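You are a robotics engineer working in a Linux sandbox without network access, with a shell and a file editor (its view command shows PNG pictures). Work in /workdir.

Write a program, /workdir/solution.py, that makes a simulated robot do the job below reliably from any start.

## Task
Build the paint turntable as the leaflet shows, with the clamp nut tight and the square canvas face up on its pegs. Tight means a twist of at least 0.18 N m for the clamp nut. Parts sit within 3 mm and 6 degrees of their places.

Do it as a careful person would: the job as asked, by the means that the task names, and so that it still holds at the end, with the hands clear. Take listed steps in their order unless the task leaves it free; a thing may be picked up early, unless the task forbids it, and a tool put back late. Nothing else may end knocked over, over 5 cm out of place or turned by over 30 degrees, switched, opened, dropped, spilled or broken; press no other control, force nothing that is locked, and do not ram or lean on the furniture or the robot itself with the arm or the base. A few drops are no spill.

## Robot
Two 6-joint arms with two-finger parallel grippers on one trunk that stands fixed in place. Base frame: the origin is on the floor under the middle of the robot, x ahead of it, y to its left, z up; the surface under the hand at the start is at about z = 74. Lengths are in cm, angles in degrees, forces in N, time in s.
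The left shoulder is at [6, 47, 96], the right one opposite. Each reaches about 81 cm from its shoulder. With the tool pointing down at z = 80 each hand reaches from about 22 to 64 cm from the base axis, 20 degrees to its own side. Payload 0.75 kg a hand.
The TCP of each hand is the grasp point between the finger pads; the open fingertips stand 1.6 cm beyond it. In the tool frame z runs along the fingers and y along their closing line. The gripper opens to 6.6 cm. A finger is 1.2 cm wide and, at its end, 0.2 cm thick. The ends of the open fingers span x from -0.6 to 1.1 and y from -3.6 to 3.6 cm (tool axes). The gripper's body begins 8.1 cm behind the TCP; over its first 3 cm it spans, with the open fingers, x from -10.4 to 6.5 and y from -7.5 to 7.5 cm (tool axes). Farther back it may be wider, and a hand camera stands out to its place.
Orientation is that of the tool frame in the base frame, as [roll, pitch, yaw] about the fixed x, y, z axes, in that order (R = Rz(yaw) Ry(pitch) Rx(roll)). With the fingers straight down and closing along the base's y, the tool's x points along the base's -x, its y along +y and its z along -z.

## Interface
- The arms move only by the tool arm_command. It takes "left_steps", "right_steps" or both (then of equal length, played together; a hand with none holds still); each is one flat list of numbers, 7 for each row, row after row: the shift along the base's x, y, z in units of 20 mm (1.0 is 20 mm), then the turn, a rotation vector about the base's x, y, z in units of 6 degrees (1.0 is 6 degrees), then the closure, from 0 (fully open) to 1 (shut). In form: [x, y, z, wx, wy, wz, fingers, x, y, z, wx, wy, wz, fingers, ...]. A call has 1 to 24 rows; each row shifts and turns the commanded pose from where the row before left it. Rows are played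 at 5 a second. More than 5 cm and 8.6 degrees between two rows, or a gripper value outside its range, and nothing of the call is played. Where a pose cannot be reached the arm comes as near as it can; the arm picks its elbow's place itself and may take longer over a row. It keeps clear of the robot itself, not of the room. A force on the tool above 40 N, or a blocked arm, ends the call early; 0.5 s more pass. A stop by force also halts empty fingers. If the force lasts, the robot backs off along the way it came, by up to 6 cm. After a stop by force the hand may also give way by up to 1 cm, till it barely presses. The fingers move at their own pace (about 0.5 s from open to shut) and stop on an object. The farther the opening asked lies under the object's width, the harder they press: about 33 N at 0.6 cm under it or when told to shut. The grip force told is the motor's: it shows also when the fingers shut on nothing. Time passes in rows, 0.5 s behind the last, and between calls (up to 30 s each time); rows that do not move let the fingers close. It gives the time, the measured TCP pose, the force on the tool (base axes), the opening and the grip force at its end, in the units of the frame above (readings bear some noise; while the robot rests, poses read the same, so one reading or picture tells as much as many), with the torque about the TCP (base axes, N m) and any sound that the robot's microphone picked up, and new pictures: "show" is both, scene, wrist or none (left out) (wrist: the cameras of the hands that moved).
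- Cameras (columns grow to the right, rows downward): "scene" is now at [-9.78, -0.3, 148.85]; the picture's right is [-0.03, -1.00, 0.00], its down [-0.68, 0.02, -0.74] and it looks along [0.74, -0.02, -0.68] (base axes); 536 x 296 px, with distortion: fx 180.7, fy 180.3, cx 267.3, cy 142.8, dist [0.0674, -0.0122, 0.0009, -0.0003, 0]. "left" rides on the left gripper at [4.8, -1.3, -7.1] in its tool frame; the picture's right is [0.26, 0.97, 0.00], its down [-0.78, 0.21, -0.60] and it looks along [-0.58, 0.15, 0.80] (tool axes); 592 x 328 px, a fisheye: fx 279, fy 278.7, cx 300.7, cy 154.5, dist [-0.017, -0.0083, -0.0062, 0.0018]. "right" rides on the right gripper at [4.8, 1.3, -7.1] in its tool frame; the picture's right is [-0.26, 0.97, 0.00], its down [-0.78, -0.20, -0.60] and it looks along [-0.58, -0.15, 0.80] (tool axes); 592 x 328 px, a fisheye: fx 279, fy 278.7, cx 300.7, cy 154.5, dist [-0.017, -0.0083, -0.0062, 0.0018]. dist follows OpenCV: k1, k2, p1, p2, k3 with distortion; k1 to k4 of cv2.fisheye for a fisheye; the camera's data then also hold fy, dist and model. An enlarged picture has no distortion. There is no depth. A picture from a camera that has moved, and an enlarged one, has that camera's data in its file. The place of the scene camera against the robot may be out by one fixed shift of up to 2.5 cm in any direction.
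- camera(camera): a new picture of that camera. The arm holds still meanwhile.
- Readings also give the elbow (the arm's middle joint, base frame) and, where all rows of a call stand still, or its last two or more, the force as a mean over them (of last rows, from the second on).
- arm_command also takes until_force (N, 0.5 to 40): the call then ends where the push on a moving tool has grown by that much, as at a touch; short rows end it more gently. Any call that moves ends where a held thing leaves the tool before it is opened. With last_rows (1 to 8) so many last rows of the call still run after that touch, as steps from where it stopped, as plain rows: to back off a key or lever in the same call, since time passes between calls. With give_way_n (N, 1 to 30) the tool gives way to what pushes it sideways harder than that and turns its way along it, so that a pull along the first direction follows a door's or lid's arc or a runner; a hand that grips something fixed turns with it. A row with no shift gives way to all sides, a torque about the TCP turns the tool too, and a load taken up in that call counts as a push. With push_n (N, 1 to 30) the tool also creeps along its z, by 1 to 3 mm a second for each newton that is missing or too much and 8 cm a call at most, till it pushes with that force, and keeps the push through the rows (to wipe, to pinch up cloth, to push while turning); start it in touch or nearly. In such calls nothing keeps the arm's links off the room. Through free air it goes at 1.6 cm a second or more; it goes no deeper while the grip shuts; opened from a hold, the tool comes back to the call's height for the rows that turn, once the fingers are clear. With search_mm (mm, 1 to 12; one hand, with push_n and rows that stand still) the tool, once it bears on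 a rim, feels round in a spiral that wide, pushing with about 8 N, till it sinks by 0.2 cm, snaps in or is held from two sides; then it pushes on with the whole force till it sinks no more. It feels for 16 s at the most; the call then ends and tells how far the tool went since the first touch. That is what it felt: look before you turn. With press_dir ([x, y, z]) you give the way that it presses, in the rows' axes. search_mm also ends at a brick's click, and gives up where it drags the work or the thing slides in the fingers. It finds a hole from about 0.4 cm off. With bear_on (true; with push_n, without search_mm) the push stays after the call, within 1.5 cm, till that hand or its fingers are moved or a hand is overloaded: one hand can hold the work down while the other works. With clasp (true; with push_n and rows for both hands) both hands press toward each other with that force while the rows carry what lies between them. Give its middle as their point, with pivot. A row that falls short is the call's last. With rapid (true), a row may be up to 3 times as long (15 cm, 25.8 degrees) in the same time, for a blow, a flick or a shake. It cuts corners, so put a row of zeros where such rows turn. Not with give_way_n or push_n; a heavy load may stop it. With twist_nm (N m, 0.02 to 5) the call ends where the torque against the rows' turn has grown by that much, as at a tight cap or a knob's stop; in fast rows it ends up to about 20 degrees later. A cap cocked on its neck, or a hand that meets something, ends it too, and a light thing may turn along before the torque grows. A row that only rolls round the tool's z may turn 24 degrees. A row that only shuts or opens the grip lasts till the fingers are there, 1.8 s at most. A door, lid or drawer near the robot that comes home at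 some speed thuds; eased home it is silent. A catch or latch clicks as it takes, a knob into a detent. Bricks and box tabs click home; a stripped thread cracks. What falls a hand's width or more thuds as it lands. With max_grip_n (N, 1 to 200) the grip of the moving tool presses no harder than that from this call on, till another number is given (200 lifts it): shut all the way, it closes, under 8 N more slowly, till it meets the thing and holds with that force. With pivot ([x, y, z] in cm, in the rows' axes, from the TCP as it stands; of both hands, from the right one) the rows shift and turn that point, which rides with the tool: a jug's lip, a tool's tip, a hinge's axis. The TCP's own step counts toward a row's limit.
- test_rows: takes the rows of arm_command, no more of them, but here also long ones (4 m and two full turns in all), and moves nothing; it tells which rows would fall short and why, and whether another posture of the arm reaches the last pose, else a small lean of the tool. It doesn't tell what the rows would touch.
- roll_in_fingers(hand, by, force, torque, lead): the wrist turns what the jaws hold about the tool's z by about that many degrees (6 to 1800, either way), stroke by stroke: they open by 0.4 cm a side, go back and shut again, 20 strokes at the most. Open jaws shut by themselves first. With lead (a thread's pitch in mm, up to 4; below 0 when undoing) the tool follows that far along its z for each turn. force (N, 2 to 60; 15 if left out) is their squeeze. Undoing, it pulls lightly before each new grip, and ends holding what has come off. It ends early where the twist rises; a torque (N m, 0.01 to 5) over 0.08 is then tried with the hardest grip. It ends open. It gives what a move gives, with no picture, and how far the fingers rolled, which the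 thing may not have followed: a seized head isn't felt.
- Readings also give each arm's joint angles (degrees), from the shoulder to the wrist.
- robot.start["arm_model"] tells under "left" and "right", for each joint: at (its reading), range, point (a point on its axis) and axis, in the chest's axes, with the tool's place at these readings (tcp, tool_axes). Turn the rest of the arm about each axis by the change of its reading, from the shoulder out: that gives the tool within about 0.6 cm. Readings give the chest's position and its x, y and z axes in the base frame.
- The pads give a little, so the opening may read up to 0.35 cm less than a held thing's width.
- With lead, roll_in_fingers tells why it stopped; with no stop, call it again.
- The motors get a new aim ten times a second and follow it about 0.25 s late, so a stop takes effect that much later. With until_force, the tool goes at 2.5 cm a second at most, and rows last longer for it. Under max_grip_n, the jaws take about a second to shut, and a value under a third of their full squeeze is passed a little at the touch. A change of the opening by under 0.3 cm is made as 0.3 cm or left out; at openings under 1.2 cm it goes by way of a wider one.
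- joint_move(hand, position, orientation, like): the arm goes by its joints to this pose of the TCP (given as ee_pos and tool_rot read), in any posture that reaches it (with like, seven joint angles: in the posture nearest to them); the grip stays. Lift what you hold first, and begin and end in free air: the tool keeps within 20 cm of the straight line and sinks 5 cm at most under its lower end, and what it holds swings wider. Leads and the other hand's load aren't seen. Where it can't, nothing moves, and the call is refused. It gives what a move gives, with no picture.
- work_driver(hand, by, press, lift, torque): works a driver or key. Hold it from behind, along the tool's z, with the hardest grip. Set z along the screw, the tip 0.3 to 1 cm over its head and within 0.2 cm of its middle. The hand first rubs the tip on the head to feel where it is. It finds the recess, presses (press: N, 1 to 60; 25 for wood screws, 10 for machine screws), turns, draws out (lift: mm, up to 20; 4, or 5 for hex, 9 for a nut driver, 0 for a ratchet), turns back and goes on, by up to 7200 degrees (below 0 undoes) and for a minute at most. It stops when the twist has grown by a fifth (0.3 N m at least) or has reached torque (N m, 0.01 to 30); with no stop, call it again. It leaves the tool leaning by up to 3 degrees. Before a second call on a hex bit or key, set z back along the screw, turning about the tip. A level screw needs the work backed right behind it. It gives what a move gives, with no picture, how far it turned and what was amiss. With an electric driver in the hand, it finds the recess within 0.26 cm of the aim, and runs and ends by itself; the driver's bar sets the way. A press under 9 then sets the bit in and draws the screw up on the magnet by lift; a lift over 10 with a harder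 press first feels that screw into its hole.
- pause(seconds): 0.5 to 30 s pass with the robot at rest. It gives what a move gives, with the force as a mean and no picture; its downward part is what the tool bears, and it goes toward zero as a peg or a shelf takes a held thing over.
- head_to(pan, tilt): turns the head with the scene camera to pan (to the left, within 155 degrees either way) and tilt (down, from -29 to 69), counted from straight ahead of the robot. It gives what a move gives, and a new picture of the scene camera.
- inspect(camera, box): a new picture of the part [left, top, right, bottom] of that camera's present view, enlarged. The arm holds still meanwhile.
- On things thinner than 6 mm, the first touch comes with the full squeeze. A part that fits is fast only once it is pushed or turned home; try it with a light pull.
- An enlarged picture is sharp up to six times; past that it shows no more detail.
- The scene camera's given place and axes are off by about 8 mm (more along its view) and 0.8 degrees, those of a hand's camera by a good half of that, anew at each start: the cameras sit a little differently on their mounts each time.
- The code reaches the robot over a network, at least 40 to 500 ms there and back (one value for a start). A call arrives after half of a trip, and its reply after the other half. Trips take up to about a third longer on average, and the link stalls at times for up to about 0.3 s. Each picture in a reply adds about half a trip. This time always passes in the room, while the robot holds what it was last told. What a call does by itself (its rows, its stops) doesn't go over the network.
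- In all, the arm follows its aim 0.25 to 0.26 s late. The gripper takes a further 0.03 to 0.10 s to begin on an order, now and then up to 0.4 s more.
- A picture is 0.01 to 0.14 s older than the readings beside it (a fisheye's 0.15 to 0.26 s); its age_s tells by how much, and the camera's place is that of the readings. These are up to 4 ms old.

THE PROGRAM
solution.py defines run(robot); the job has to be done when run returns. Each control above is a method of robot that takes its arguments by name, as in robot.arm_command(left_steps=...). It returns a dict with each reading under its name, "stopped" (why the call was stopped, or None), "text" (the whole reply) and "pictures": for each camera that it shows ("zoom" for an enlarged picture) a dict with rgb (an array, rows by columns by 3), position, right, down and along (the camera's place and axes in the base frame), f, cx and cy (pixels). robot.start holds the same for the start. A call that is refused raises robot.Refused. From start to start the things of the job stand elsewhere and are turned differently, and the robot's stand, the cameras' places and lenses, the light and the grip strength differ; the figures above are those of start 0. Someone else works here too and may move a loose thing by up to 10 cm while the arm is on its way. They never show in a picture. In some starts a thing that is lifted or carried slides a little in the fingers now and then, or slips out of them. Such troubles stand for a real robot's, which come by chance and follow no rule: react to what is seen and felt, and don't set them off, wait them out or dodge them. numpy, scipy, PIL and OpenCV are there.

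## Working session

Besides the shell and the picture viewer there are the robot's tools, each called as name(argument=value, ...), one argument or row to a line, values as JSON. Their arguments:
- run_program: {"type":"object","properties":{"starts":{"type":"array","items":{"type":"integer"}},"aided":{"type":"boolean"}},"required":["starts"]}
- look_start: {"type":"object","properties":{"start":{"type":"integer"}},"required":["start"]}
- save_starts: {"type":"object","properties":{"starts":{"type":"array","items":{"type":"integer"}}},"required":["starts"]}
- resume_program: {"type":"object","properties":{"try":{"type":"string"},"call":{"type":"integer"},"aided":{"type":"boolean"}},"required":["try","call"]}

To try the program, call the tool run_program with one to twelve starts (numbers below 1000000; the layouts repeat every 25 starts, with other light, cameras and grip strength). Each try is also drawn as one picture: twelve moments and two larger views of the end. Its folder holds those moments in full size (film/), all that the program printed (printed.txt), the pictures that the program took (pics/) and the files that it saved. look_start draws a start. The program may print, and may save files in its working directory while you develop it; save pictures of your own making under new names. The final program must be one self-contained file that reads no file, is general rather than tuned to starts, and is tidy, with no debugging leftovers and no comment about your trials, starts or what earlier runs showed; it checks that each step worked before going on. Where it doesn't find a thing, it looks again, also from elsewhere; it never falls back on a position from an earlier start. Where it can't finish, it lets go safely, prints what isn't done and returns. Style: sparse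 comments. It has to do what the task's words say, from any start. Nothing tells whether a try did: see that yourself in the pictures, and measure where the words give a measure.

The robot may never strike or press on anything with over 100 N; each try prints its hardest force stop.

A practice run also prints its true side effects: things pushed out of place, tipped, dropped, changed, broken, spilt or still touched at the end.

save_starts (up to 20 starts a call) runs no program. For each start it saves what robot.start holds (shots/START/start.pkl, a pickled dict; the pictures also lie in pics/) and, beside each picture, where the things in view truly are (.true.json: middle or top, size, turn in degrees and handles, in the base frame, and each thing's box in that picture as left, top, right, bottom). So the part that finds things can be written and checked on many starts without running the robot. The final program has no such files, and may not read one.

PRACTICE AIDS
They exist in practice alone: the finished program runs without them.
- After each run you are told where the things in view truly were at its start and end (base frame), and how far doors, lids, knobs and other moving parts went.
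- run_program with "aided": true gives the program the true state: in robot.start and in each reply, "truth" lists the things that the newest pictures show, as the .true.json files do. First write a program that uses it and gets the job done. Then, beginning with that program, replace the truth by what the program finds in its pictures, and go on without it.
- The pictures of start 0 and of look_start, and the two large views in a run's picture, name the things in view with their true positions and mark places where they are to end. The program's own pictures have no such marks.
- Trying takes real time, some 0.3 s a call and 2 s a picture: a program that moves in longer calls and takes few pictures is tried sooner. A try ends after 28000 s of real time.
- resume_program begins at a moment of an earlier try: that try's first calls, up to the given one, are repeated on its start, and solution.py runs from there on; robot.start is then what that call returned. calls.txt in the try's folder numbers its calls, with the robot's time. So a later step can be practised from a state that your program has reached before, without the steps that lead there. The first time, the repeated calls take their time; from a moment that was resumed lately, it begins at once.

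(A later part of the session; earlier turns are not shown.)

```bash
cd /workdir && ls && wc -l src/*.py
```

```text
__pycache__
build.py
dev.py
ed.py
head.py
kin.py
pics
runner.py
runs
shots
solution.py
src
start0
tmp
tools
xl.py
   112 src/a_geom.py
   169 src/b_solid.py
   191 src/c_models.py
   165 src/d_vision.py
   172 src/d_wfind.py
   213 src/e_arm.py
   106 src/f_hand.py
   211 src/g_bench.py
   367 src/h_handle.py
   324 src/i_build.py
   138 src/j_nut.py
   128 src/k_panels.py
   192 src/l_job.py
  2488 total
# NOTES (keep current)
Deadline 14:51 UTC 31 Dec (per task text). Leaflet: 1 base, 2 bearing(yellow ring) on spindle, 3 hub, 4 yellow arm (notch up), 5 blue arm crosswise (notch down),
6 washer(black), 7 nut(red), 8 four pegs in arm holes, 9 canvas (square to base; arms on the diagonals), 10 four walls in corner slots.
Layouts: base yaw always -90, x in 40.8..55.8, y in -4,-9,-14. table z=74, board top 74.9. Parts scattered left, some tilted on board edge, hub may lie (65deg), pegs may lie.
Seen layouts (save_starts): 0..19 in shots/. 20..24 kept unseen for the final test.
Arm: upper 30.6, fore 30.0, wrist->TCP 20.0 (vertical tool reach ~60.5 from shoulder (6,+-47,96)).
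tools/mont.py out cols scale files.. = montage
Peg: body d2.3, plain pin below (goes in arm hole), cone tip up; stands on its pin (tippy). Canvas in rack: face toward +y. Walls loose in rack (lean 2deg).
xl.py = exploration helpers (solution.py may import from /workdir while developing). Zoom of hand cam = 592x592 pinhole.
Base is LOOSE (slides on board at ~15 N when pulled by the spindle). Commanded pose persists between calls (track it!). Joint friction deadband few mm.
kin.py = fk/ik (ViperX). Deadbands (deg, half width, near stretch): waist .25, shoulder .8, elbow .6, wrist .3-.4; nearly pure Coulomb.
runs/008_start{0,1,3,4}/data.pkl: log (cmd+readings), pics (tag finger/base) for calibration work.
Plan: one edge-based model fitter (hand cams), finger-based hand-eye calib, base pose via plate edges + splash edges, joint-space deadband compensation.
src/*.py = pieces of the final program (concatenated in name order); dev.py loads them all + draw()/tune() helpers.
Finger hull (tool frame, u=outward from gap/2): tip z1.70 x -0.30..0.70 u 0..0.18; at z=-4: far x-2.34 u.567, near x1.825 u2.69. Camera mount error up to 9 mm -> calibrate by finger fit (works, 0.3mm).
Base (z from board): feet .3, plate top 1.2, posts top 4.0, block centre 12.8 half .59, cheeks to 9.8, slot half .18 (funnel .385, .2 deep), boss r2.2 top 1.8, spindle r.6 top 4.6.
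Joints creep toward the command (tau~25 s) and the READINGS FOLLOW it (no hidden backlash; true-read const to 0.2mm). Picture is 0.22 s old: wait 0.5 s extra after a move. Fisheye centre -0.5 px.
```

```bash
cd /workdir && cat src/l_job.py && cat runner.py head.py build.py
```

```text
# ---------------------------------------------------------------- the job

class Job(Finisher):

    def set_up(self):
        self.find_station()
        self.calibrate()
        self.align_head()
        self.survey()

    def is_home(self, hand, seat, sure):
        """Whether a loose part is seen in its seat. One that hangs above it is noted, to be taken again."""
        part, height = self.sight_part(hand, seat, seat.entry + 0.3)
        home = height < (seat.safe + 0.1 if seat.kind in (BEARING, NUT) else 0.3)
        if part.score > 0.42 and not home:
            self.things.append(part)
        return part.score > sure and home

    def install(self, seats):
        """Puts a loose part into one of the seats, unless an earlier try left it there, and checks that it stays."""
        leg, kind = self.leg, seats[0].kind
        if leg:
            self.hover(leg.hand, apply(self.place_of(leg.seat), EZ * (leg.seat.entry + 2)))
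        if not (leg and self.is_home(leg.hand, leg.seat, 0.42 if self.found(kind) else 0.28)):
            leg = self.fetch(seats)
            self.insert(leg.hand, leg.seat, leg.tool)
            self.let_go(leg.hand)
            if not self.is_home(leg.hand, leg.seat, 0.25):
                raise Trouble(f"the {kind.name} did not stay in its place")
        self.things = [thing for thing in self.things if thing.kind is not kind or kind.count > 1]
        return leg.seat

    def press_bearing(self):
        """Presses the bearing down its spindle with both fingertips, as upright as the reach allows."""
        options = []
        for hand, lean in itertools.product(self.hands, range(0, 41, 2)):
            R = tool_axes(heading(self.base[:3, 3] - hand.shoulder), lean * DEG)
            tip = np.array([0.2 + 0.5 * min(lean / 6, 1), 0, FINGERTIP[2]])
            strain = max(hand.strain(hand.joints(pose(apply(self.base, z * EZ) - R @ tip, R))) for z in (2.5, 8.5))
            if strain < 0.95:
                options.append((lean / 10 + strain, hand, R, tip))
        _, hand, R, tip = min(options, key=first)
        self.park(self.other(hand))
        hand.closure = 0.0
        self.travel(hand, pose(apply(self.base, 9 * EZ) - R @ tip, R))
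        for _ in range(4):
            bearing, height = self.sight_part(hand, BEARING_SEAT, 3.0)
            if bearing.score < 0.25:
                raise Trouble("the bearing is not on its spindle")
            if height < 0.12:
                self.on_base.append(Thing(BEARING, BEARING_SEAT.T))
                return
            top = apply(self.base, EZ * HUB_SEAT) + 0.08 * flat(heading(self.base[:3, 3] - hand.shoulder)) * (R[2, 2] > -0.99)
            hand.fingers(2.0)
            hand.settle(pose(top + EZ * (height + 0.5) - R @ tip, R), 0.08, tip)
            self.press(hand, R, tip, top, 30)
            hand.go(pose(apply(self.base, 9 * EZ) - R @ tip, R), step=1.5, free=False)
            hand.fingers(OPENING)
        raise Trouble("the bearing does not go down")

    def fit_bearing(self):
        self.install([BEARING_SEAT])
        self.press_bearing()

    def fit_hub(self):
        if self.wanted(HUB):
            self.install([HUB_PLACE])
            self.on_rotor.append(Thing(HUB, pose()))
            self.sight_rotor(self.leg.hand, QUARTER)

    def fit_yellow(self):
        seat = self.install(YELLOW_SEATS)
        self.rotor = self.rotor @ spin(heading(seat.T[:3, 0]))
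        self.on_rotor.append(Thing(YELLOW, YELLOW_SEATS[0].T))

    def fit(self, seat):
        self.install([seat])
        self.on_rotor.append(Thing(seat.kind, seat.T))

    def fit_nut(self):
        self.install([NUT_SEAT])
        self.tighten()
        self.on_rotor.append(Thing(NUT, NUT_SEAT.T))

    def empty_holes(self):
        return [seat for seat in PEG_SEATS
                if not any(thing.kind is PEG and np.linalg.norm(thing.T[:3, 3] - seat.T[:3, 3]) < 1 for thing in self.on_rotor)]

    def count_pegs(self):
        self.park()
        views = [self.witness()]
        seen = [seat for seat in PEG_SEATS for peg in [self.sight_built(views, seat, 0.9)]
                if peg.score > 0.5 and peg.T[2, 3] < self.place_of(seat)[2, 3] + 0.6]
        self.on_rotor = [thing for thing in self.on_rotor if thing.kind is not PEG] + [Thing(PEG, seat.T) for seat in seen]

    def fit_pegs(self):
        while self.empty_holes():
            self.leg = None
            seat = self.install(self.empty_holes())
            self.on_rotor.append(Thing(PEG, seat.T))
        self.turn_to(45 * DEG, 3 * DEG, np.pi)
        self.count_pegs()
        if self.empty_holes():
            raise Trouble("a peg has left its hole")

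    def free_hands(self):
        """Draws the hands back. They set down a loose part, but keep hold of a wall or the canvas."""
        for hand in self.hands:
            hand.rest()
            if hand.held and not hand.gripping(hand.held.kind.width):
                hand.held = None
            if hand.held:
                self.lift(hand, 4.5)
                if hand.held.kind in LOOSE:
                    self.leg = None
                    self.set_aside(hand)
            elif hand.T[2, 3] < BOARD + 18:
                hand.fingers(min(hand.gap + 1, OPENING))
                hand.go(shifted(hand.T, retreat(hand.T) * 4.5), step=1.5, free=False)

    def recover(self):
        """Frees the hands and looks anew at all that may have changed."""
        self.free_hands()
        self.park()
        self.witness()
        if self.on_rotor:
            hand = min(self.hands, key=lambda hand: np.linalg.norm(hand.shoulder - self.base[:3, 3]))
            self.hover(hand, apply(self.base, 8 * EZ), 9)
            self.sight_rotor(hand, QUARTER)
        if not self.wanted(NUT):
            self.count_pegs()
        self.survey()

    def persist(self, step, recover):
        """Does a step, and after a setback tries it again."""
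        for attempt in range(9):
            try:
                if attempt:
                    recover()
                step()
                self.leg = None
                return True
            except Exception as trouble:
                print("Setback:", trouble)
                if not isinstance(trouble, Trouble): import traceback; traceback.print_exc(file=sys.stdout)  #dev
        return False

    def steps(self):
        """For each step what is amiss without it, how it is done, and how the robot recovers from a setback in it."""
        loose = [("the thrust bearing is not pressed home", self.fit_bearing),
                 ("the hub is not fitted", self.fit_hub),
                 ("the yellow arm is not fitted", self.fit_yellow),
                 ("the blue arm is not fitted", lambda: self.fit(BLUE_SEAT)),
                 ("the washer is not fitted", lambda: self.fit(WASHER_SEAT)),
                 ("the clamp nut is not tight", self.fit_nut),
                 ("the pegs are not all in", self.fit_pegs)]
        panels = [("the canvas is not on its pegs", self.lay_canvas),
                  ("the far wall is not in", lambda: self.stand_wall(3)),
                  ("the right wall is not in", lambda: self.stand_wall(2)),
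                  ("the left wall is not in", lambda: self.stand_wall(0)),
                  ("the near wall is not in", lambda: self.stand_wall(1))]
        return [(*step, self.recover) for step in loose] + [(*step, self.free_hands) for step in panels]

    def review(self):
        """What of the finished work is no longer in its place."""
        views = self.witnesses()
        seats = [("the canvas", CANVAS_SEAT)] + [("a wall", wall_seat(side)) for side in range(4)]
        return [f"{name} has left its place" for name, seat in seats for part in [self.sight_built(views, seat, 1.5)]
                if part.score < 0.4 or np.linalg.norm(offset(part.T, self.place_of(seat))[:3]) > 0.5]

    def withdraw(self):
        """Puts back what is still held and parks the hands."""
        self.free_hands()
        if self.right.held:
            self.put_down(self.right, self.leg.thing.T, self.leg.thing.T @ self.leg.G)
        self.park()


def run(robot):
    job = Job(robot)
    steps = job.steps()
    if job.persist(job.set_up, job.free_hands):
        while steps and job.persist(*steps[0][1:]):
            steps.pop(0)
    undone = [step[0] for step in steps]
    if not undone:
        job.persist(lambda: undone.extend(job.review()), job.free_hands)
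    if not job.persist(job.withdraw, job.free_hands):
        undone.append("the hands are not clear")
    print("Not done: " + "; ".join(undone) + "." if undone else "The turntable is built.")
import sys; sys.path.insert(0,'/workdir')
from head import *
def run(robot): full(robot)
import sys,time; sys.path.insert(0,'/workdir')
from dev import *
TRUE={'thrust bearing':'bearing','hub':'hub','yellow arm':'arm','blue arm':'arm','washer':'washer','clamp nut':'nut','peg':'peg','canvas':'square canvas','wall':'wall'}
def near_truth(b,kind,T,r): return [t for t in truth_of(b,TRUE[kind.name]) if np.linalg.norm(t[0]-apply(T,kind.middle))<r]
def note(b,tag,h,seat):
    T=h.T@h.held.T; G=seat.kind.nearest(b.place_of(seat),T)
    print(' *',b.robot.n,tag,seat.kind.name,show(offset(T,G)),'%.2f'%h.held.score,'gap',h.gap,apply(T,seat.kind.middle),near_truth(b,seat.kind,T,2.5))
    keep(b.last_view,f'{b.robot.n}_{tag}',(seat.kind.solid,T),(Group(b.turning_parts()),b.base@b.rotor) if seat.turning else (Group(b.fixed_parts()),b.base))
    if seat.kind not in LOOSE: keep(b.last_wide,f'{b.robot.n}_{tag}w',(seat.kind.solid,T),(Group(b.fixed_parts()),b.base))
Builder.note=note
def _sp(s,a,r):
    keep(s.last_view,f'{s.robot.n}_sight',(a[1].kind.solid,r[0].T))
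    return f'{s.robot.n} {a[1].kind.name} h %.2f score %.2f'%(r[1],r[0].score)+str(near_truth(s,a[1].kind,r[0].T,4))
def _sb(s,a,r):
    tag=f'{s.robot.n}_built{int(r.T[0,3])}{int(r.T[1,3])}'
    keep(s.last_view,tag,(r.kind.solid,r.T))
    if len(a[0])>1: keep(s.last_wide,tag+'w',(r.kind.solid,r.T))
    return f'{s.robot.n} {r.kind.name} {show(offset(r.T,s.place_of(a[1])))} score %.2f'%r.score+str(r.middle)+str(near_truth(s,r.kind,r.T,4))
def _pk(s,a,r):
    h=a[0]
    if r: keep(s.last_view,f'{s.robot.n}_held',(h.held.kind.solid,h.T@h.held.T))
    return f'{s.robot.n} {r}'+(f' gap {h.gap} score %.2f crooked {h.crooked()} '%h.held.score+str(show(offset(h.held.T,inv(a[2])))) if r else '')
def _spot(s,a,r):
    if not r or a[1].kind.long: keep(a[0],f'{s.robot.n}_spot',(a[1].kind.solid,a[1].T))
    return f'{s.robot.n} '+a[1].kind.name+' '+str(r)+' %.2f'%a[1].score+str(a[1].middle)+' tilt %.0f'%(angle_between(a[1].T[:3,2],EZ)/DEG)+str(near_truth(s,a[1].kind,a[1].T,3))
class Tee:
    def __init__(s): s.f=open('log.txt','w',1); s.out=sys.stdout; s.short=[]
    def write(s,t): s.f.write(t)
    def flush(s): s.f.flush()
def watchers():
    watch(Fitter,'sight_part',_sp); watch(Finisher,'sight_built',_sb); watch(Handler,'pick',_pk); watch(Handler,'spot',_spot)
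    watch(Handler,'check_base',lambda s,a,r:'%.2f'%r+str(show(offset(s.base,s.anchor))))
    watch(Handler,'check_rotor',lambda s,a,r:'%.2f'%r+str(show(offset(s.rotor,pose()))))
    watch(Handler,'press',lambda s,a,r:'%.2f'%r)
    watch(Handler,'survey',lambda s,a,r:' '.join('%s%s%.2f'%(t.kind.name[:4],t.middle.round(1),t.score) for t in s.things if t.kind in LOOSE))
def logged(robot,body):
    import traceback,resource
    tee=sys.stdout=Tee(); t0=time.time(); spy=Spy(robot); watchers()
    try: body(spy)
    except Exception: traceback.print_exc(file=sys.stdout)
    sys.stdout=tee.out; tee.f.close()
    lines=[l[:110] for l in open('log.txt').read().split('\n') if l.startswith(('Setback','Traceback','Not done','The turn','RESULT'))]
    print('\n'.join(lines[:7]+lines[7:][-1:]))
    print('calls',spy.n,'clock',spy.clock,'real %.0f cpu %.0f mem %d'%(time.time()-t0,time.process_time(),resource.getrusage(0).ru_maxrss/1000))
_run=run
def full(robot):
    f=Job.persist; count=[0]
    def persist(s,*a):
        r=f(s,*a); save(s,f's{count[0]}'); count[0]+=1; return r
    Job.persist=persist
    logged(robot,_run)
import glob,re,sys
text=''
for f in sorted(glob.glob('/workdir/src/*.py')):
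    text+=''.join(l for l in open(f) if not l.rstrip().endswith('#dev')).strip('\n')+'\n\n\n'
text=re.sub(r'\n{4,}','\n\n\n',text).rstrip('\n')+'\n'
text=re.sub(r'\n\n\n(    \S)',r'\n\n\1',text)
compile(text,'solution.py','exec'); open(sys.argv[1] if len(sys.argv)>1 else '/workdir/solution.py','w').write(text); print(text.count('\n'),'lines')
```

```bash
cd /workdir && cat src/h_handle.py
```

```text
# ---------------------------------------------------------------- taking and setting down

SOFT_GRIP, LIGHT_GRIP = 9, 2


def retreat(tool, kind=None):
    """The way by which a hand comes and goes, so that its camera keeps the part in view."""
    return -tool[:3, 2] if kind is CANVAS else unit(EZ - 2 * tool[:3, 2])


class Handler(Bench):
    """Finds loose parts, takes them and sets them down."""

    def blinds(self):
        """What may hide a loose part from a camera."""
        return Group([(PLATFORM_MODEL, pose()), (LEAFLET_MODEL, self.leaflet)]
                     + self.fixed_bodies()[1:] + self.rotor_bodies()
                     + [(thing.kind.solid, thing.T) for thing in self.things if thing.kind not in LOOSE])

    def wanted(self, kind):
        return kind.count - sum(thing.kind is kind for thing in self.on_base + self.on_rotor)

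    def found(self, kind):
        """The known parts of a kind that are still to be built in; a stray one comes before all others."""
        things = [thing for thing in self.things if thing.kind is kind]
        return [thing for thing in things if thing.stray] or things

    def loose_in(self, view, centre, halves, kinds):
        plan = Plan(view, centre, halves, self.ground, self.blinds())
        return [thing for kind in kinds if self.wanted(kind) for thing in plan.find(kind, 6 + kind.count)
                if not any(kind is ghost.kind and np.linalg.norm(thing.middle - ghost.middle) < 2 for ghost in self.ghosts)]

    def survey(self, rows=(12, 42)):
        """Finds the loose parts from the head."""
        self.park()
        found = []
        for x, y in itertools.product((-10, 12), rows):
            centre, halves = apply(self.ground.board, [x, y, 0]), np.array([14, 19])
            view = self.overview(centre + Block(np.r_[-halves, -1], np.r_[halves, 3]).corners)
            found += self.loose_in(view, centre, halves, LOOSE)
        self.things = [thing for thing in self.things if thing.kind not in LOOSE] + sort_out(found, self.wanted, view)

    def hover(self, hand, point, distance=7.0):
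        """Brings a hand to where its camera looks down at a point."""
        for lean in range(10, 70, 8):
            T = pose(point, tool_axes(heading(point - hand.shoulder), lean * DEG))
            T = shifted(T, retreat(T) * distance)
            if hand.strain(hand.joints(T)) < 0.6 and self.room(hand, [hand.joints(T)], hand.shape(OPENING), self.bodies())[0][0] > 1:
                break
        self.park(self.other(hand))
        hand.closure = 0.0
        self.travel(hand, T)

    def hunt(self, kind):
        """Looks all over the table for a missing part, first from the head and then from the hands."""
        self.survey((-48, -18, 12, 42))
        for x, y in ((-14, 44), (-14, 24), (6, 44), (6, 24), (-10, 4), (8, 4), (-12, -16), (8, -16)):
            if self.found(kind):
                return
            hand, centre = self.left if y > 0 else self.right, apply(self.ground.board, [x, y, 0])
            try:
                self.hover(hand, centre, 19)
            except Trouble:
                continue
            view = hand.look()
            self.things += sort_out([thing for thing in self.loose_in(view, centre, np.array([14, 14]), [kind])
                                     if thing.score > 0.3 and not mistaken(thing, self.things, view)], self.wanted, view)

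    def leaning_panel(self, views, kind):
        """The wall or canvas about the rack that best explains the edges which the known panels leave over."""
        rack, screen = self.ground.board @ pose([0, -29, 0]), Group(self.lying() + self.fixed_bodies())
        for view, (solid, T) in itertools.product(views, self.lying() + [(BOARD_MODEL, self.ground.board)]):
            T = Fit([view], solid, T, [0.3] * 3 + [0.02] * 3, (8, 4), screen=screen).T
            for uv in Trace(view, solid, T, 1, screen).uv:
                cv2.circle(view.blind, np.rint(uv).astype(int), 3, 1, -1)
        upright = pose([0, -CANVAS_HEIGHT / 2, CANVAS_HALF], RACKED_CANVAS[:3, :3]) if kind is CANVAS else pose()
        poses = [rack @ pose(EZ * z, turn(EX * tilt * DEG)) @ upright for z in (0, 1.5) for tilt in range(-72, 73, 4)]
        shifts = (lattice(0.25, 2.7, 15, 0) * [3, 1, 1]) @ rack[:3, :3].T
        found = []
        for start in [T for view in views for T in search(view, kind.solid, poses, shifts, 3, 10)]:
            T = Fit(views, kind.solid, start, [1, 1, 0.6, 0.1, 0.1, 0.1], (12, 8, 5), screen=screen).T
            fits = [Fit([view], kind.solid, T, [0.2] * 3 + [0.005] * 3, (6, 4), screen=screen) for view in views]
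            found.append(Thing(kind, T, np.mean([(fit.score - 0.3) * fit.seen for fit in fits])))
        return max(found, key=lambda thing: thing.score)

    def hunt_panel(self, kind):
        """Looks for a wall or the canvas that has slipped: back in a free slot of the rack, or else leaning there."""
        board = self.ground.board
        for slot in RACKED_WALLS[::-1] if kind is WALL else [RACKED_CANVAS]:
            thing = Thing(kind, board @ slot)
            if all(abs((thing.middle - other.middle) @ board[:3, 1]) > 2 for other in self.things if other.kind not in LOOSE):
                self.hover(self.right, thing.middle + [-5, 0, 5], 12)
                if self.spot_racked(self.right.look(), thing, 8) and thing.score > 0.5:
                    self.things.append(thing)
                    return
        views = []
        for y in (-36, -22):
            self.hover(self.right, apply(board, [-6, y, 8]), 17)
            views.append(self.right.look())
        self.park()
        views.append(self.overview(apply(board, Block((-20, -50, 0), (20, -12, 15)).corners)))
        for k, view in enumerate(views): keep(view, f'{self.robot.n}_lean{k}')  #dev
        thing = self.leaning_panel(views, kind)
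        print('leaning', thing.middle, thing.score, show(offset(thing.T, pose())))  #dev
        self.things += [thing] * bool(thing.score > 0.13)

    def spot(self, view, thing, scope):
        """Looks for a part within `scope` of where it was, and notes where it is."""
        kind = thing.kind
        self.last_view = view  #dev
        if thing.stray:
            return True
        if kind not in LOOSE:
            return self.spot_racked(view, thing, scope)
        halves = np.full(2, scope + kind.radius + 2.5)
        plan = Plan(view, thing.middle, halves, self.ground, self.blinds(), 0.08 if scope < 4 and not kind.long else 0.12)
        rest = [known for known in self.things if known is not thing]
        found = [other for other in plan.find(kind, 4 if scope < 4 else 9) + [plan.track(thing, 0.8)]
                 if np.linalg.norm(other.middle - thing.middle) < max(scope, 4.5 * kind.long) and other.score > 0.25
                 and not mistaken(other, rest, view) and all(np.linalg.norm(other.middle - known.middle) > 1.5 for known in rest)]
        if found:
            best = max(found, key=lambda other: other.score - 0.03 * np.linalg.norm(other.middle - thing.middle))
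            thing.T, thing.score = kind.nearest(best.T, thing.T), best.score
        return bool(found)

    def spot_racked(self, view, thing, scope):
        screen = Group([(other.kind.solid, other.T) for other in self.things if other is not thing and other.kind not in LOOSE])
        shifts = lattice(0.2, scope, 0.5, 0.3) @ self.ground.board[:3, :3].T
        starts = [thing.T] + search(view, thing.kind.solid, [thing.T], shifts, 2, 3, screen)
        foot = pose([*thing.middle[:2], BOARD], self.ground.board[:3, :3])
        sigma = play(foot, thing.T, [1, 0.25, 0.2, 0.04, 0.01, 0.015])
        fit = max((Fit([view], thing.kind.solid, T, sigma, (6, 3), thing.T, screen) for T in starts), key=lambda f: f.score)
        if fit.score > 0.35:
            thing.T, thing.score = fit.T, fit.score
        return fit.score > 0.35

    def ways(self, hand, kind, T, opening, grasps=None, without=None, by=0.0):
        """For each grasp the cost and the tool pose of the best way to apply it to a part at T, the turntable turned `by`."""
        tools = [T @ S @ G for G in grasps or kind.grasps for S in kind.turns]
        cost = np.array([1.5 * (1 + tool[2, 2]) if tool[2, 2] < 0.1 else np.inf for tool in tools])
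        for i in np.flatnonzero(np.isfinite(cost)):
            q = hand.joints(tools[i])
            cost[i] += 3 * hand.strain(q) + 0.1 * abs(q[5]) if hand.strain(q) <= 1 else np.inf
            cost[i] += sum(2 for B in self.blunders if np.linalg.norm(offset(tools[i], B) / np.repeat([3, 25 * DEG], 3)) < 1)
        shape, standing = hand.shape(min(kind.width + opening, OPENING)), self.standing()
        floors = [body for body in standing if body[0] in (TABLE_MODEL, BOARD_MODEL, PLATE_MODEL)]
        built = [body for body in standing if body[0] not in (TABLE_MODEL, BOARD_MODEL, PLATE_MODEL)]
        built += self.rotor_bodies(by)
        for up, back in ((0, 0), (0, 2.5), (4.5, 0), (0, 2.8 if kind is CANVAS else 6), (2.2, 0)):
            rows = cost.reshape(-1, len(kind.turns))
            rows[rows > rows.min(1, keepdims=True) + (2.5 if up or back else 1e3)] = np.inf
            some = np.flatnonzero(np.isfinite(cost))
            if not len(some):
                break
            postures = [hand.joints(shifted(tools[i], up * EZ + back * retreat(tools[i], kind))) for i in some]
            low, spare, free = self.room(hand, postures, shape, floors * (not up), built + [(kind.solid, T)] * (not up), self.lying(without))
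            cost[some] += 6 * ramp(low, 0.04, -0.12) + 0.5 * ramp(spare, 0.7, 0) + 2.5 * ramp(free, 1.1, 0.1) ** 2
            cost[some[(np.minimum(spare, low) < -0.12) | (free < 0.1) | (np.array([hand.strain(q) for q in postures]) > 1)]] = np.inf
        rows = cost.reshape(-1, len(kind.turns))
        return rows.min(1), [tools[i * len(kind.turns) + k] for i, k in enumerate(rows.argmin(1))]

    def pick(self, hand, thing, G):
        """Takes a part with grasp G. Returns False if the part turns out not to be where it was thought to be."""
        kind = thing.kind
        for distance, scope in ((7.0, 3.0), (2.5, 1.2)):
            options = [(*self.ways(hand, kind, thing.T, opening, [G], thing), opening) for opening in (1.2, 2.0)]
            cost, (tool,), opening = min(options, key=lambda option: option[0][0] - 0.3 * option[2])
            if np.isinf(cost[0]):
                return False
            hand.closure = 1 - min(kind.width + opening, OPENING) / OPENING
            self.travel(hand, shifted(tool, retreat(tool, kind) * distance))
            before, wide = thing.T, hand.look() if scope > 2 or kind.long else None
            near = wide if kind.long else hand.look(thing.middle + lattice(1, 1, 1, 0) * (scope + kind.radius + 1))
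            if not (self.spot(near, thing, scope) or self.spot(wide or hand.look(), thing, 13)):
                self.things.remove(thing)
                self.ghosts += [thing] * (not kind.long)
                raise Trouble(f"the {kind.name} is not where it was")
            if np.linalg.norm(thing.T[:3, 3] - before[:3, 3]) > scope or angle_between(thing.T[:3, 2], before[:3, 2]) > 0.2 + 0.07 * scope:
                return False
            for other in self.things:
                if scope > 2 and other is not thing and other.kind in LOOSE and np.linalg.norm(other.middle - thing.middle) < 12:
                    self.spot(wide, other, 1.5)
        tool = thing.T @ inv(before) @ tool
        hand.go(shifted(tool, 0.1 * EZ), step=1.2)
        hand.settle(tool, 0.15, weight=(1, 1, 1.5, 1, 1, 1), tries=5)
        if hand.T[2, 3] < tool[2, 3] + 0.45:
            hand.fingers(0, SOFT_GRIP)
        if hand.closure < 1 or not hand.gripping(kind.width):
            self.blunders.append(tool)
            self.things = [other for other in self.things if other is not thing or kind in LOOSE]
            hand.fingers(kind.width + opening)
            hand.go(shifted(hand.T, retreat(tool, kind) * 6), step=1.5)
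            raise Trouble(f"the fingers missed the {kind.name}")
        hand.fingers(0)
        self.things.remove(thing)
        hand.held = Thing(kind, inv(G))
        self.lift(hand, 4.5)
        self.check_load(hand, [self.load_view(hand)], askew=30 * DEG * hand.crooked())
        return True

    def lift(self, hand, by):
        hand.follow([self.raised(hand, hand.T, hand.T[2, 3] + z) for z in np.arange(1.5, by + 0.1, 1.5)])

    def let_go(self, hand, opening=0.9):
        kind, hand.held = hand.held.kind, None
        hand.fingers(kind.width + opening)
        hand.go(shifted(hand.T, retreat(hand.T, kind) * (2.8 if kind is CANVAS else 4.5)), step=1.5, free=False)

    def put_down(self, hand, goal, tool):
        """Sets the held part down on the ground."""
        kind = hand.held.kind
        self.travel(hand, shifted(self.aimed(hand, goal, tool), (3 if kind in LOOSE else 4.5) * EZ))
        self.check_load(hand, [self.load_view(hand)], askew=7 * DEG * hand.crooked())
        tool = self.aimed(hand, goal)
        hand.go(shifted(tool, 0.25 * EZ), step=1.2)
        hand.settle(shifted(tool, 0.03 * EZ), 0.1, weight=(0.3, 0.3, 1, 1.5, 1.5, 0.5), tries=4, free=False)
        T = hand.T @ hand.held.T
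        if kind in LOOSE:
            R = swing(T[:3, 2], max((R[:, 2] for R in kind.rests), key=lambda axis: axis @ T[:3, 2])) @ T[:3, :3]
            T = self.ground.dropped(kind, pose(apply(T, kind.middle) - R @ kind.middle, R))
        self.things.append(Thing(kind, T))
        self.let_go(hand, 0.9 + hand.crooked())

    def load_view(self, hand):
        return hand.look(None if hand.held.kind.long else apply(hand.T @ hand.held.T, hand.held.kind.solid.bounds.corners * 1.3))

    def check_load(self, hand, views, screen=(), aside=0.04, askew=0.0):
        """Measures how the held part sits in the fingers; it may be off their middle by `aside` and their faces by `askew`."""
        kind, T, views = hand.held.kind, hand.T @ hand.held.T, [view.whole for view in views]
        if not hand.gripping(kind.width):
            hand.held = None
            raise Trouble(f"the {kind.name} slipped out of the fingers")
        screen = Group(hand.finger_bodies() + list(screen))
        body = Squashed(kind.solid, min((hand.gap + 0.18) / kind.width, 1)) if kind is WASHER else kind.solid
        pad = hand.T @ pose([0.2, 0, 1.1])
        starts = [pad @ pose(R=turn(way)) @ inv(pad) @ T for way in lattice(8 * DEG, askew, 17 * DEG, askew)]
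        slide = 1.3 if kind in (YELLOW, BLUE) else 0.7
        shifts = lattice(0.2 if askew else 0.1, slide, aside, slide) @ pad[:3, :3].T
        starts = [T] + search(views[0], body, starts, shifts, int(views[0].f[0] / 150) + 1, 3, screen)
        sigma = play(pad, T, [0.4, aside, 0.4, 0.025 + askew, 0.2, 0.025 + askew])
        fit = max((Fit(views, body, S, sigma, (int(views[0].f[0] / 70) + 4, 4), T, screen) for S in starts), key=lambda f: f.score)
        hand.held = Thing(kind, inv(hand.T) @ fit.T, fit.score)
        self.last_view = views[-1]  #dev
        return fit.score

    def check_base(self, hand, views):
        """Measures the base's pose as this hand finds it."""
        body = Group(self.fixed_parts())
        screen = Group(hand.load() + self.rotor_bodies())
        starts = [self.base] + search(views[0], body, [self.anchor], lattice(0.15, 0.3, 0.3, 0.3), 3, 2, screen)
        sigma = [0.3, 0.3, 0.3, 0.012, 0.012, 0.012]
        fit = max((Fit(views[:1], body, T, sigma, (8, 4), self.anchor, screen) for T in starts), key=lambda f: f.score)
        if fit.score < 0.25:
            raise Trouble("the base is not where it was")
        if fit.score > 0.4:
            self.ground.base = Fit(views, body, fit.T, sigma, (8, 4), self.anchor, screen).T if len(views) > 1 else fit.T
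        return fit.score

    def base_view(self, margin=0.0):
        view = self.overview(apply(self.anchor, Block((-15 - margin, -15 - margin, 0), (15 + margin, 15 + margin, 14)).corners))
        view.screen = Group([body for hand in self.hands for body in hand.bodies(hand.T, hand.gap) + [hand.forearm()]])
        return view

    def align_head(self):
        """Makes the head's close pictures agree with the hands on the base's place."""
        self.anchor = self.base
        fit = Fit([self.base_view()], Group(self.fixed_parts()), self.anchor, [0.5, 0.5, 0.5, 0.003, 0.003, 0.01], (6, 3, 3),
                  screen=Group(self.rotor_bodies()))
        if fit.score > 0.5:
            self.head = self.anchor @ inv(fit.T) @ self.head

    def witness(self):
        """A close picture from the head, by which the base is found anew."""
        body = Group(self.fixed_parts())
        for scope, step, turns in ((0.6, 0.15, [0]), (12, 0.4, range(-30, 31, 3))):
            view = self.base_view(scope)
            screen = Group(self.left.load() + self.right.load() + self.rotor_bodies() + self.lying())
            starts = search(view, body, [self.anchor @ spin(a * DEG) for a in turns], lattice(step, scope, scope, 0), 2, 3, screen)
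            fit = max((Fit([view], body, T, [0.5, 0.5, 0.01, 0.0005, 0.0005, 0.02], (5, 3), screen=screen) for T in starts),
                      key=lambda f: f.score)
            print('witness %.2f' % fit.score, fit.count, show(offset(fit.T, self.anchor)))  #dev
            if fit.score > 0.5:
                self.ground.base = self.anchor = level(fit.T, BOARD)
                return view
        raise Trouble("the base is not to be seen")

    def witnesses(self):
        """Close pictures from the head and from the left hand, both placed by the base that they show."""
        place, right = apply(self.anchor, [-9, 33, 24]), self.right
        if np.linalg.norm(self.left.T[:3, 3] - place) > 3:
            self.left.closure = 0.0
            self.travel(self.left, pose(place, tool_axes(heading(self.anchor[:3, 3] - place), 15 * DEG)))
        views = [self.witness()]
        view = self.left.look(apply(self.anchor, Block((-14, -14, 0), (14, 14, 13)).corners))
        view.whole, view.screen = view, Group(right.bodies(right.T, right.gap) + [right.forearm()])
        screen = Group(right.load() + self.rotor_bodies() + self.fixed_bodies()[len(BASE.members):] + self.lying())
        starts = search(view, BASE, [self.anchor], lattice(0.2, 0.8, 0.8, 0.8), 2, 3, screen)
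        fit = max((Fit([view], BASE, T, [0.4] * 3 + [0.008] * 3, (6, 3, 3), self.anchor, screen) for T in starts), key=lambda f: f.score)
        print('left sees %.2f' % fit.score, fit.count, show(offset(fit.T, self.anchor)))  #dev
        view.T = self.anchor @ inv(fit.T) @ view.T
        return views + [view] * bool(fit.score > 0.4)

    def check_rotor(self, hand, views, scope):
        """Measures the turntable's pose, which may have turned by `scope`."""
        body, T = Group(self.turning_parts()), self.base @ pose(EZ * HUB_SEAT) @ spin(heading(self.rotor[:3, 0]))
        screen = Group(hand.load() + [(HAND_MODEL, self.other(hand).T)])
        turned = [T @ spin(a) for a in lattice(3 * DEG, scope)[:, 0]]
        starts = [T] + search(views[0], body, turned, lattice(0.1, 0.11, 0.11, 0.11), int(views[0].f[0] / 200) + 1, 3, screen)
        sigma = play(T, T, [0.06, 0.06, 0.04, 0.008, 0.008, 0.5])
        reaches = (int(views[-1].f[0] / 100) + 4, 4)
        fit = max((Fit(views, body, S, sigma, reaches, T, screen) for S in starts), key=lambda f: f.score)
        if fit.score > 0.3:
            self.rotor = inv(self.base) @ fit.T
        self.last_view = views[-1]  #dev
        return fit.score

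    def aimed(self, hand, goal, tool=None):
        """The tool pose near `tool` that brings the held part to goal."""
        return hand.held.kind.nearest(goal, (hand.T if tool is None else tool) @ hand.held.T) @ inv(hand.held.T)

    def lower(self, hand, tool, entry):
        """Eases the held part down to a tool pose, which it may first touch `entry` above it.

        The shoulder alone makes the step into touch, since the other joints would jerk the part aside.
        """
        point, kind = hand.held.T[:3, 3], hand.held.kind
        arc = jacobian(hand.shoulder, hand.joints(tool), point)[:3, 1]

        def at(height):
            return shifted(tool, EZ * min(height, entry) + arc / arc[2] * max(height - entry, 0))

        stuck, waited, lowest = 0, 0, np.inf
        while True:
            height = -hand.error(tool, point, 1)[2]
            miss = np.linalg.norm(hand.error(at(height), point, (1, 1, 0, 0, 0, kind.lever[2] - 3)))
            if entry + 0.05 < height < entry + 0.5 and miss > (0.09 if kind.long else 0.06) and waited < 8:
                waited += 1
                hand.inch(at(max(height, entry + 0.2)), point, (1, 1, 0.3) + kind.lever)
                continue
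            stuck, lowest = (0, height) if height < lowest - 0.08 else (stuck + 1, lowest)
            if height < 0.1 or stuck >= 3 + 3 * (height > entry + 0.15):
                return
            touching, free = stuck and height < entry + 0.12, height > entry + 0.4
            step = 0.3 + 0.05 * stuck * (not touching or not kind.long)
            if entry - 0.1 < height < entry + 0.5 and not touching:
                hand.follow([hand.read - np.eye(6)[1] * step / arc[2]], free)
            else:
                hand.inch(at(max(height - step, -0.15)), point, (1, 1, 1) + kind.lever, free, True)

    def press(self, hand, R, tip, goal, most):
        """Bears straight down with a point of the tool till it sinks no more. Returns its height over the point `goal`."""
        force, aside, stuck, lowest = 0.0, np.zeros(3), 0, np.inf
        while stuck < 2:
            height = apply(hand.T, tip)[2] - goal[2]
            if height < -0.5:
                break
            target = goal + EZ * max(height - 0.35, -0.4)
            hand.lean_on(pose(target + aside - R @ tip, R), -EZ * force, tip)
            short = target - apply(hand.T, tip)
            stuck, lowest = (stuck + (force >= most), lowest) if height > lowest - 0.1 else (0, height)
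            force, aside = np.clip(force - 11 * short[2], 0, most), np.clip(aside + 0.6 * short * [1, 1, 0], -0.6, 0.6)
        height = apply(hand.T, tip)[2] - goal[2]
        hand.lean_on(hand.T, -EZ * force / 3, tip)
        return height
```

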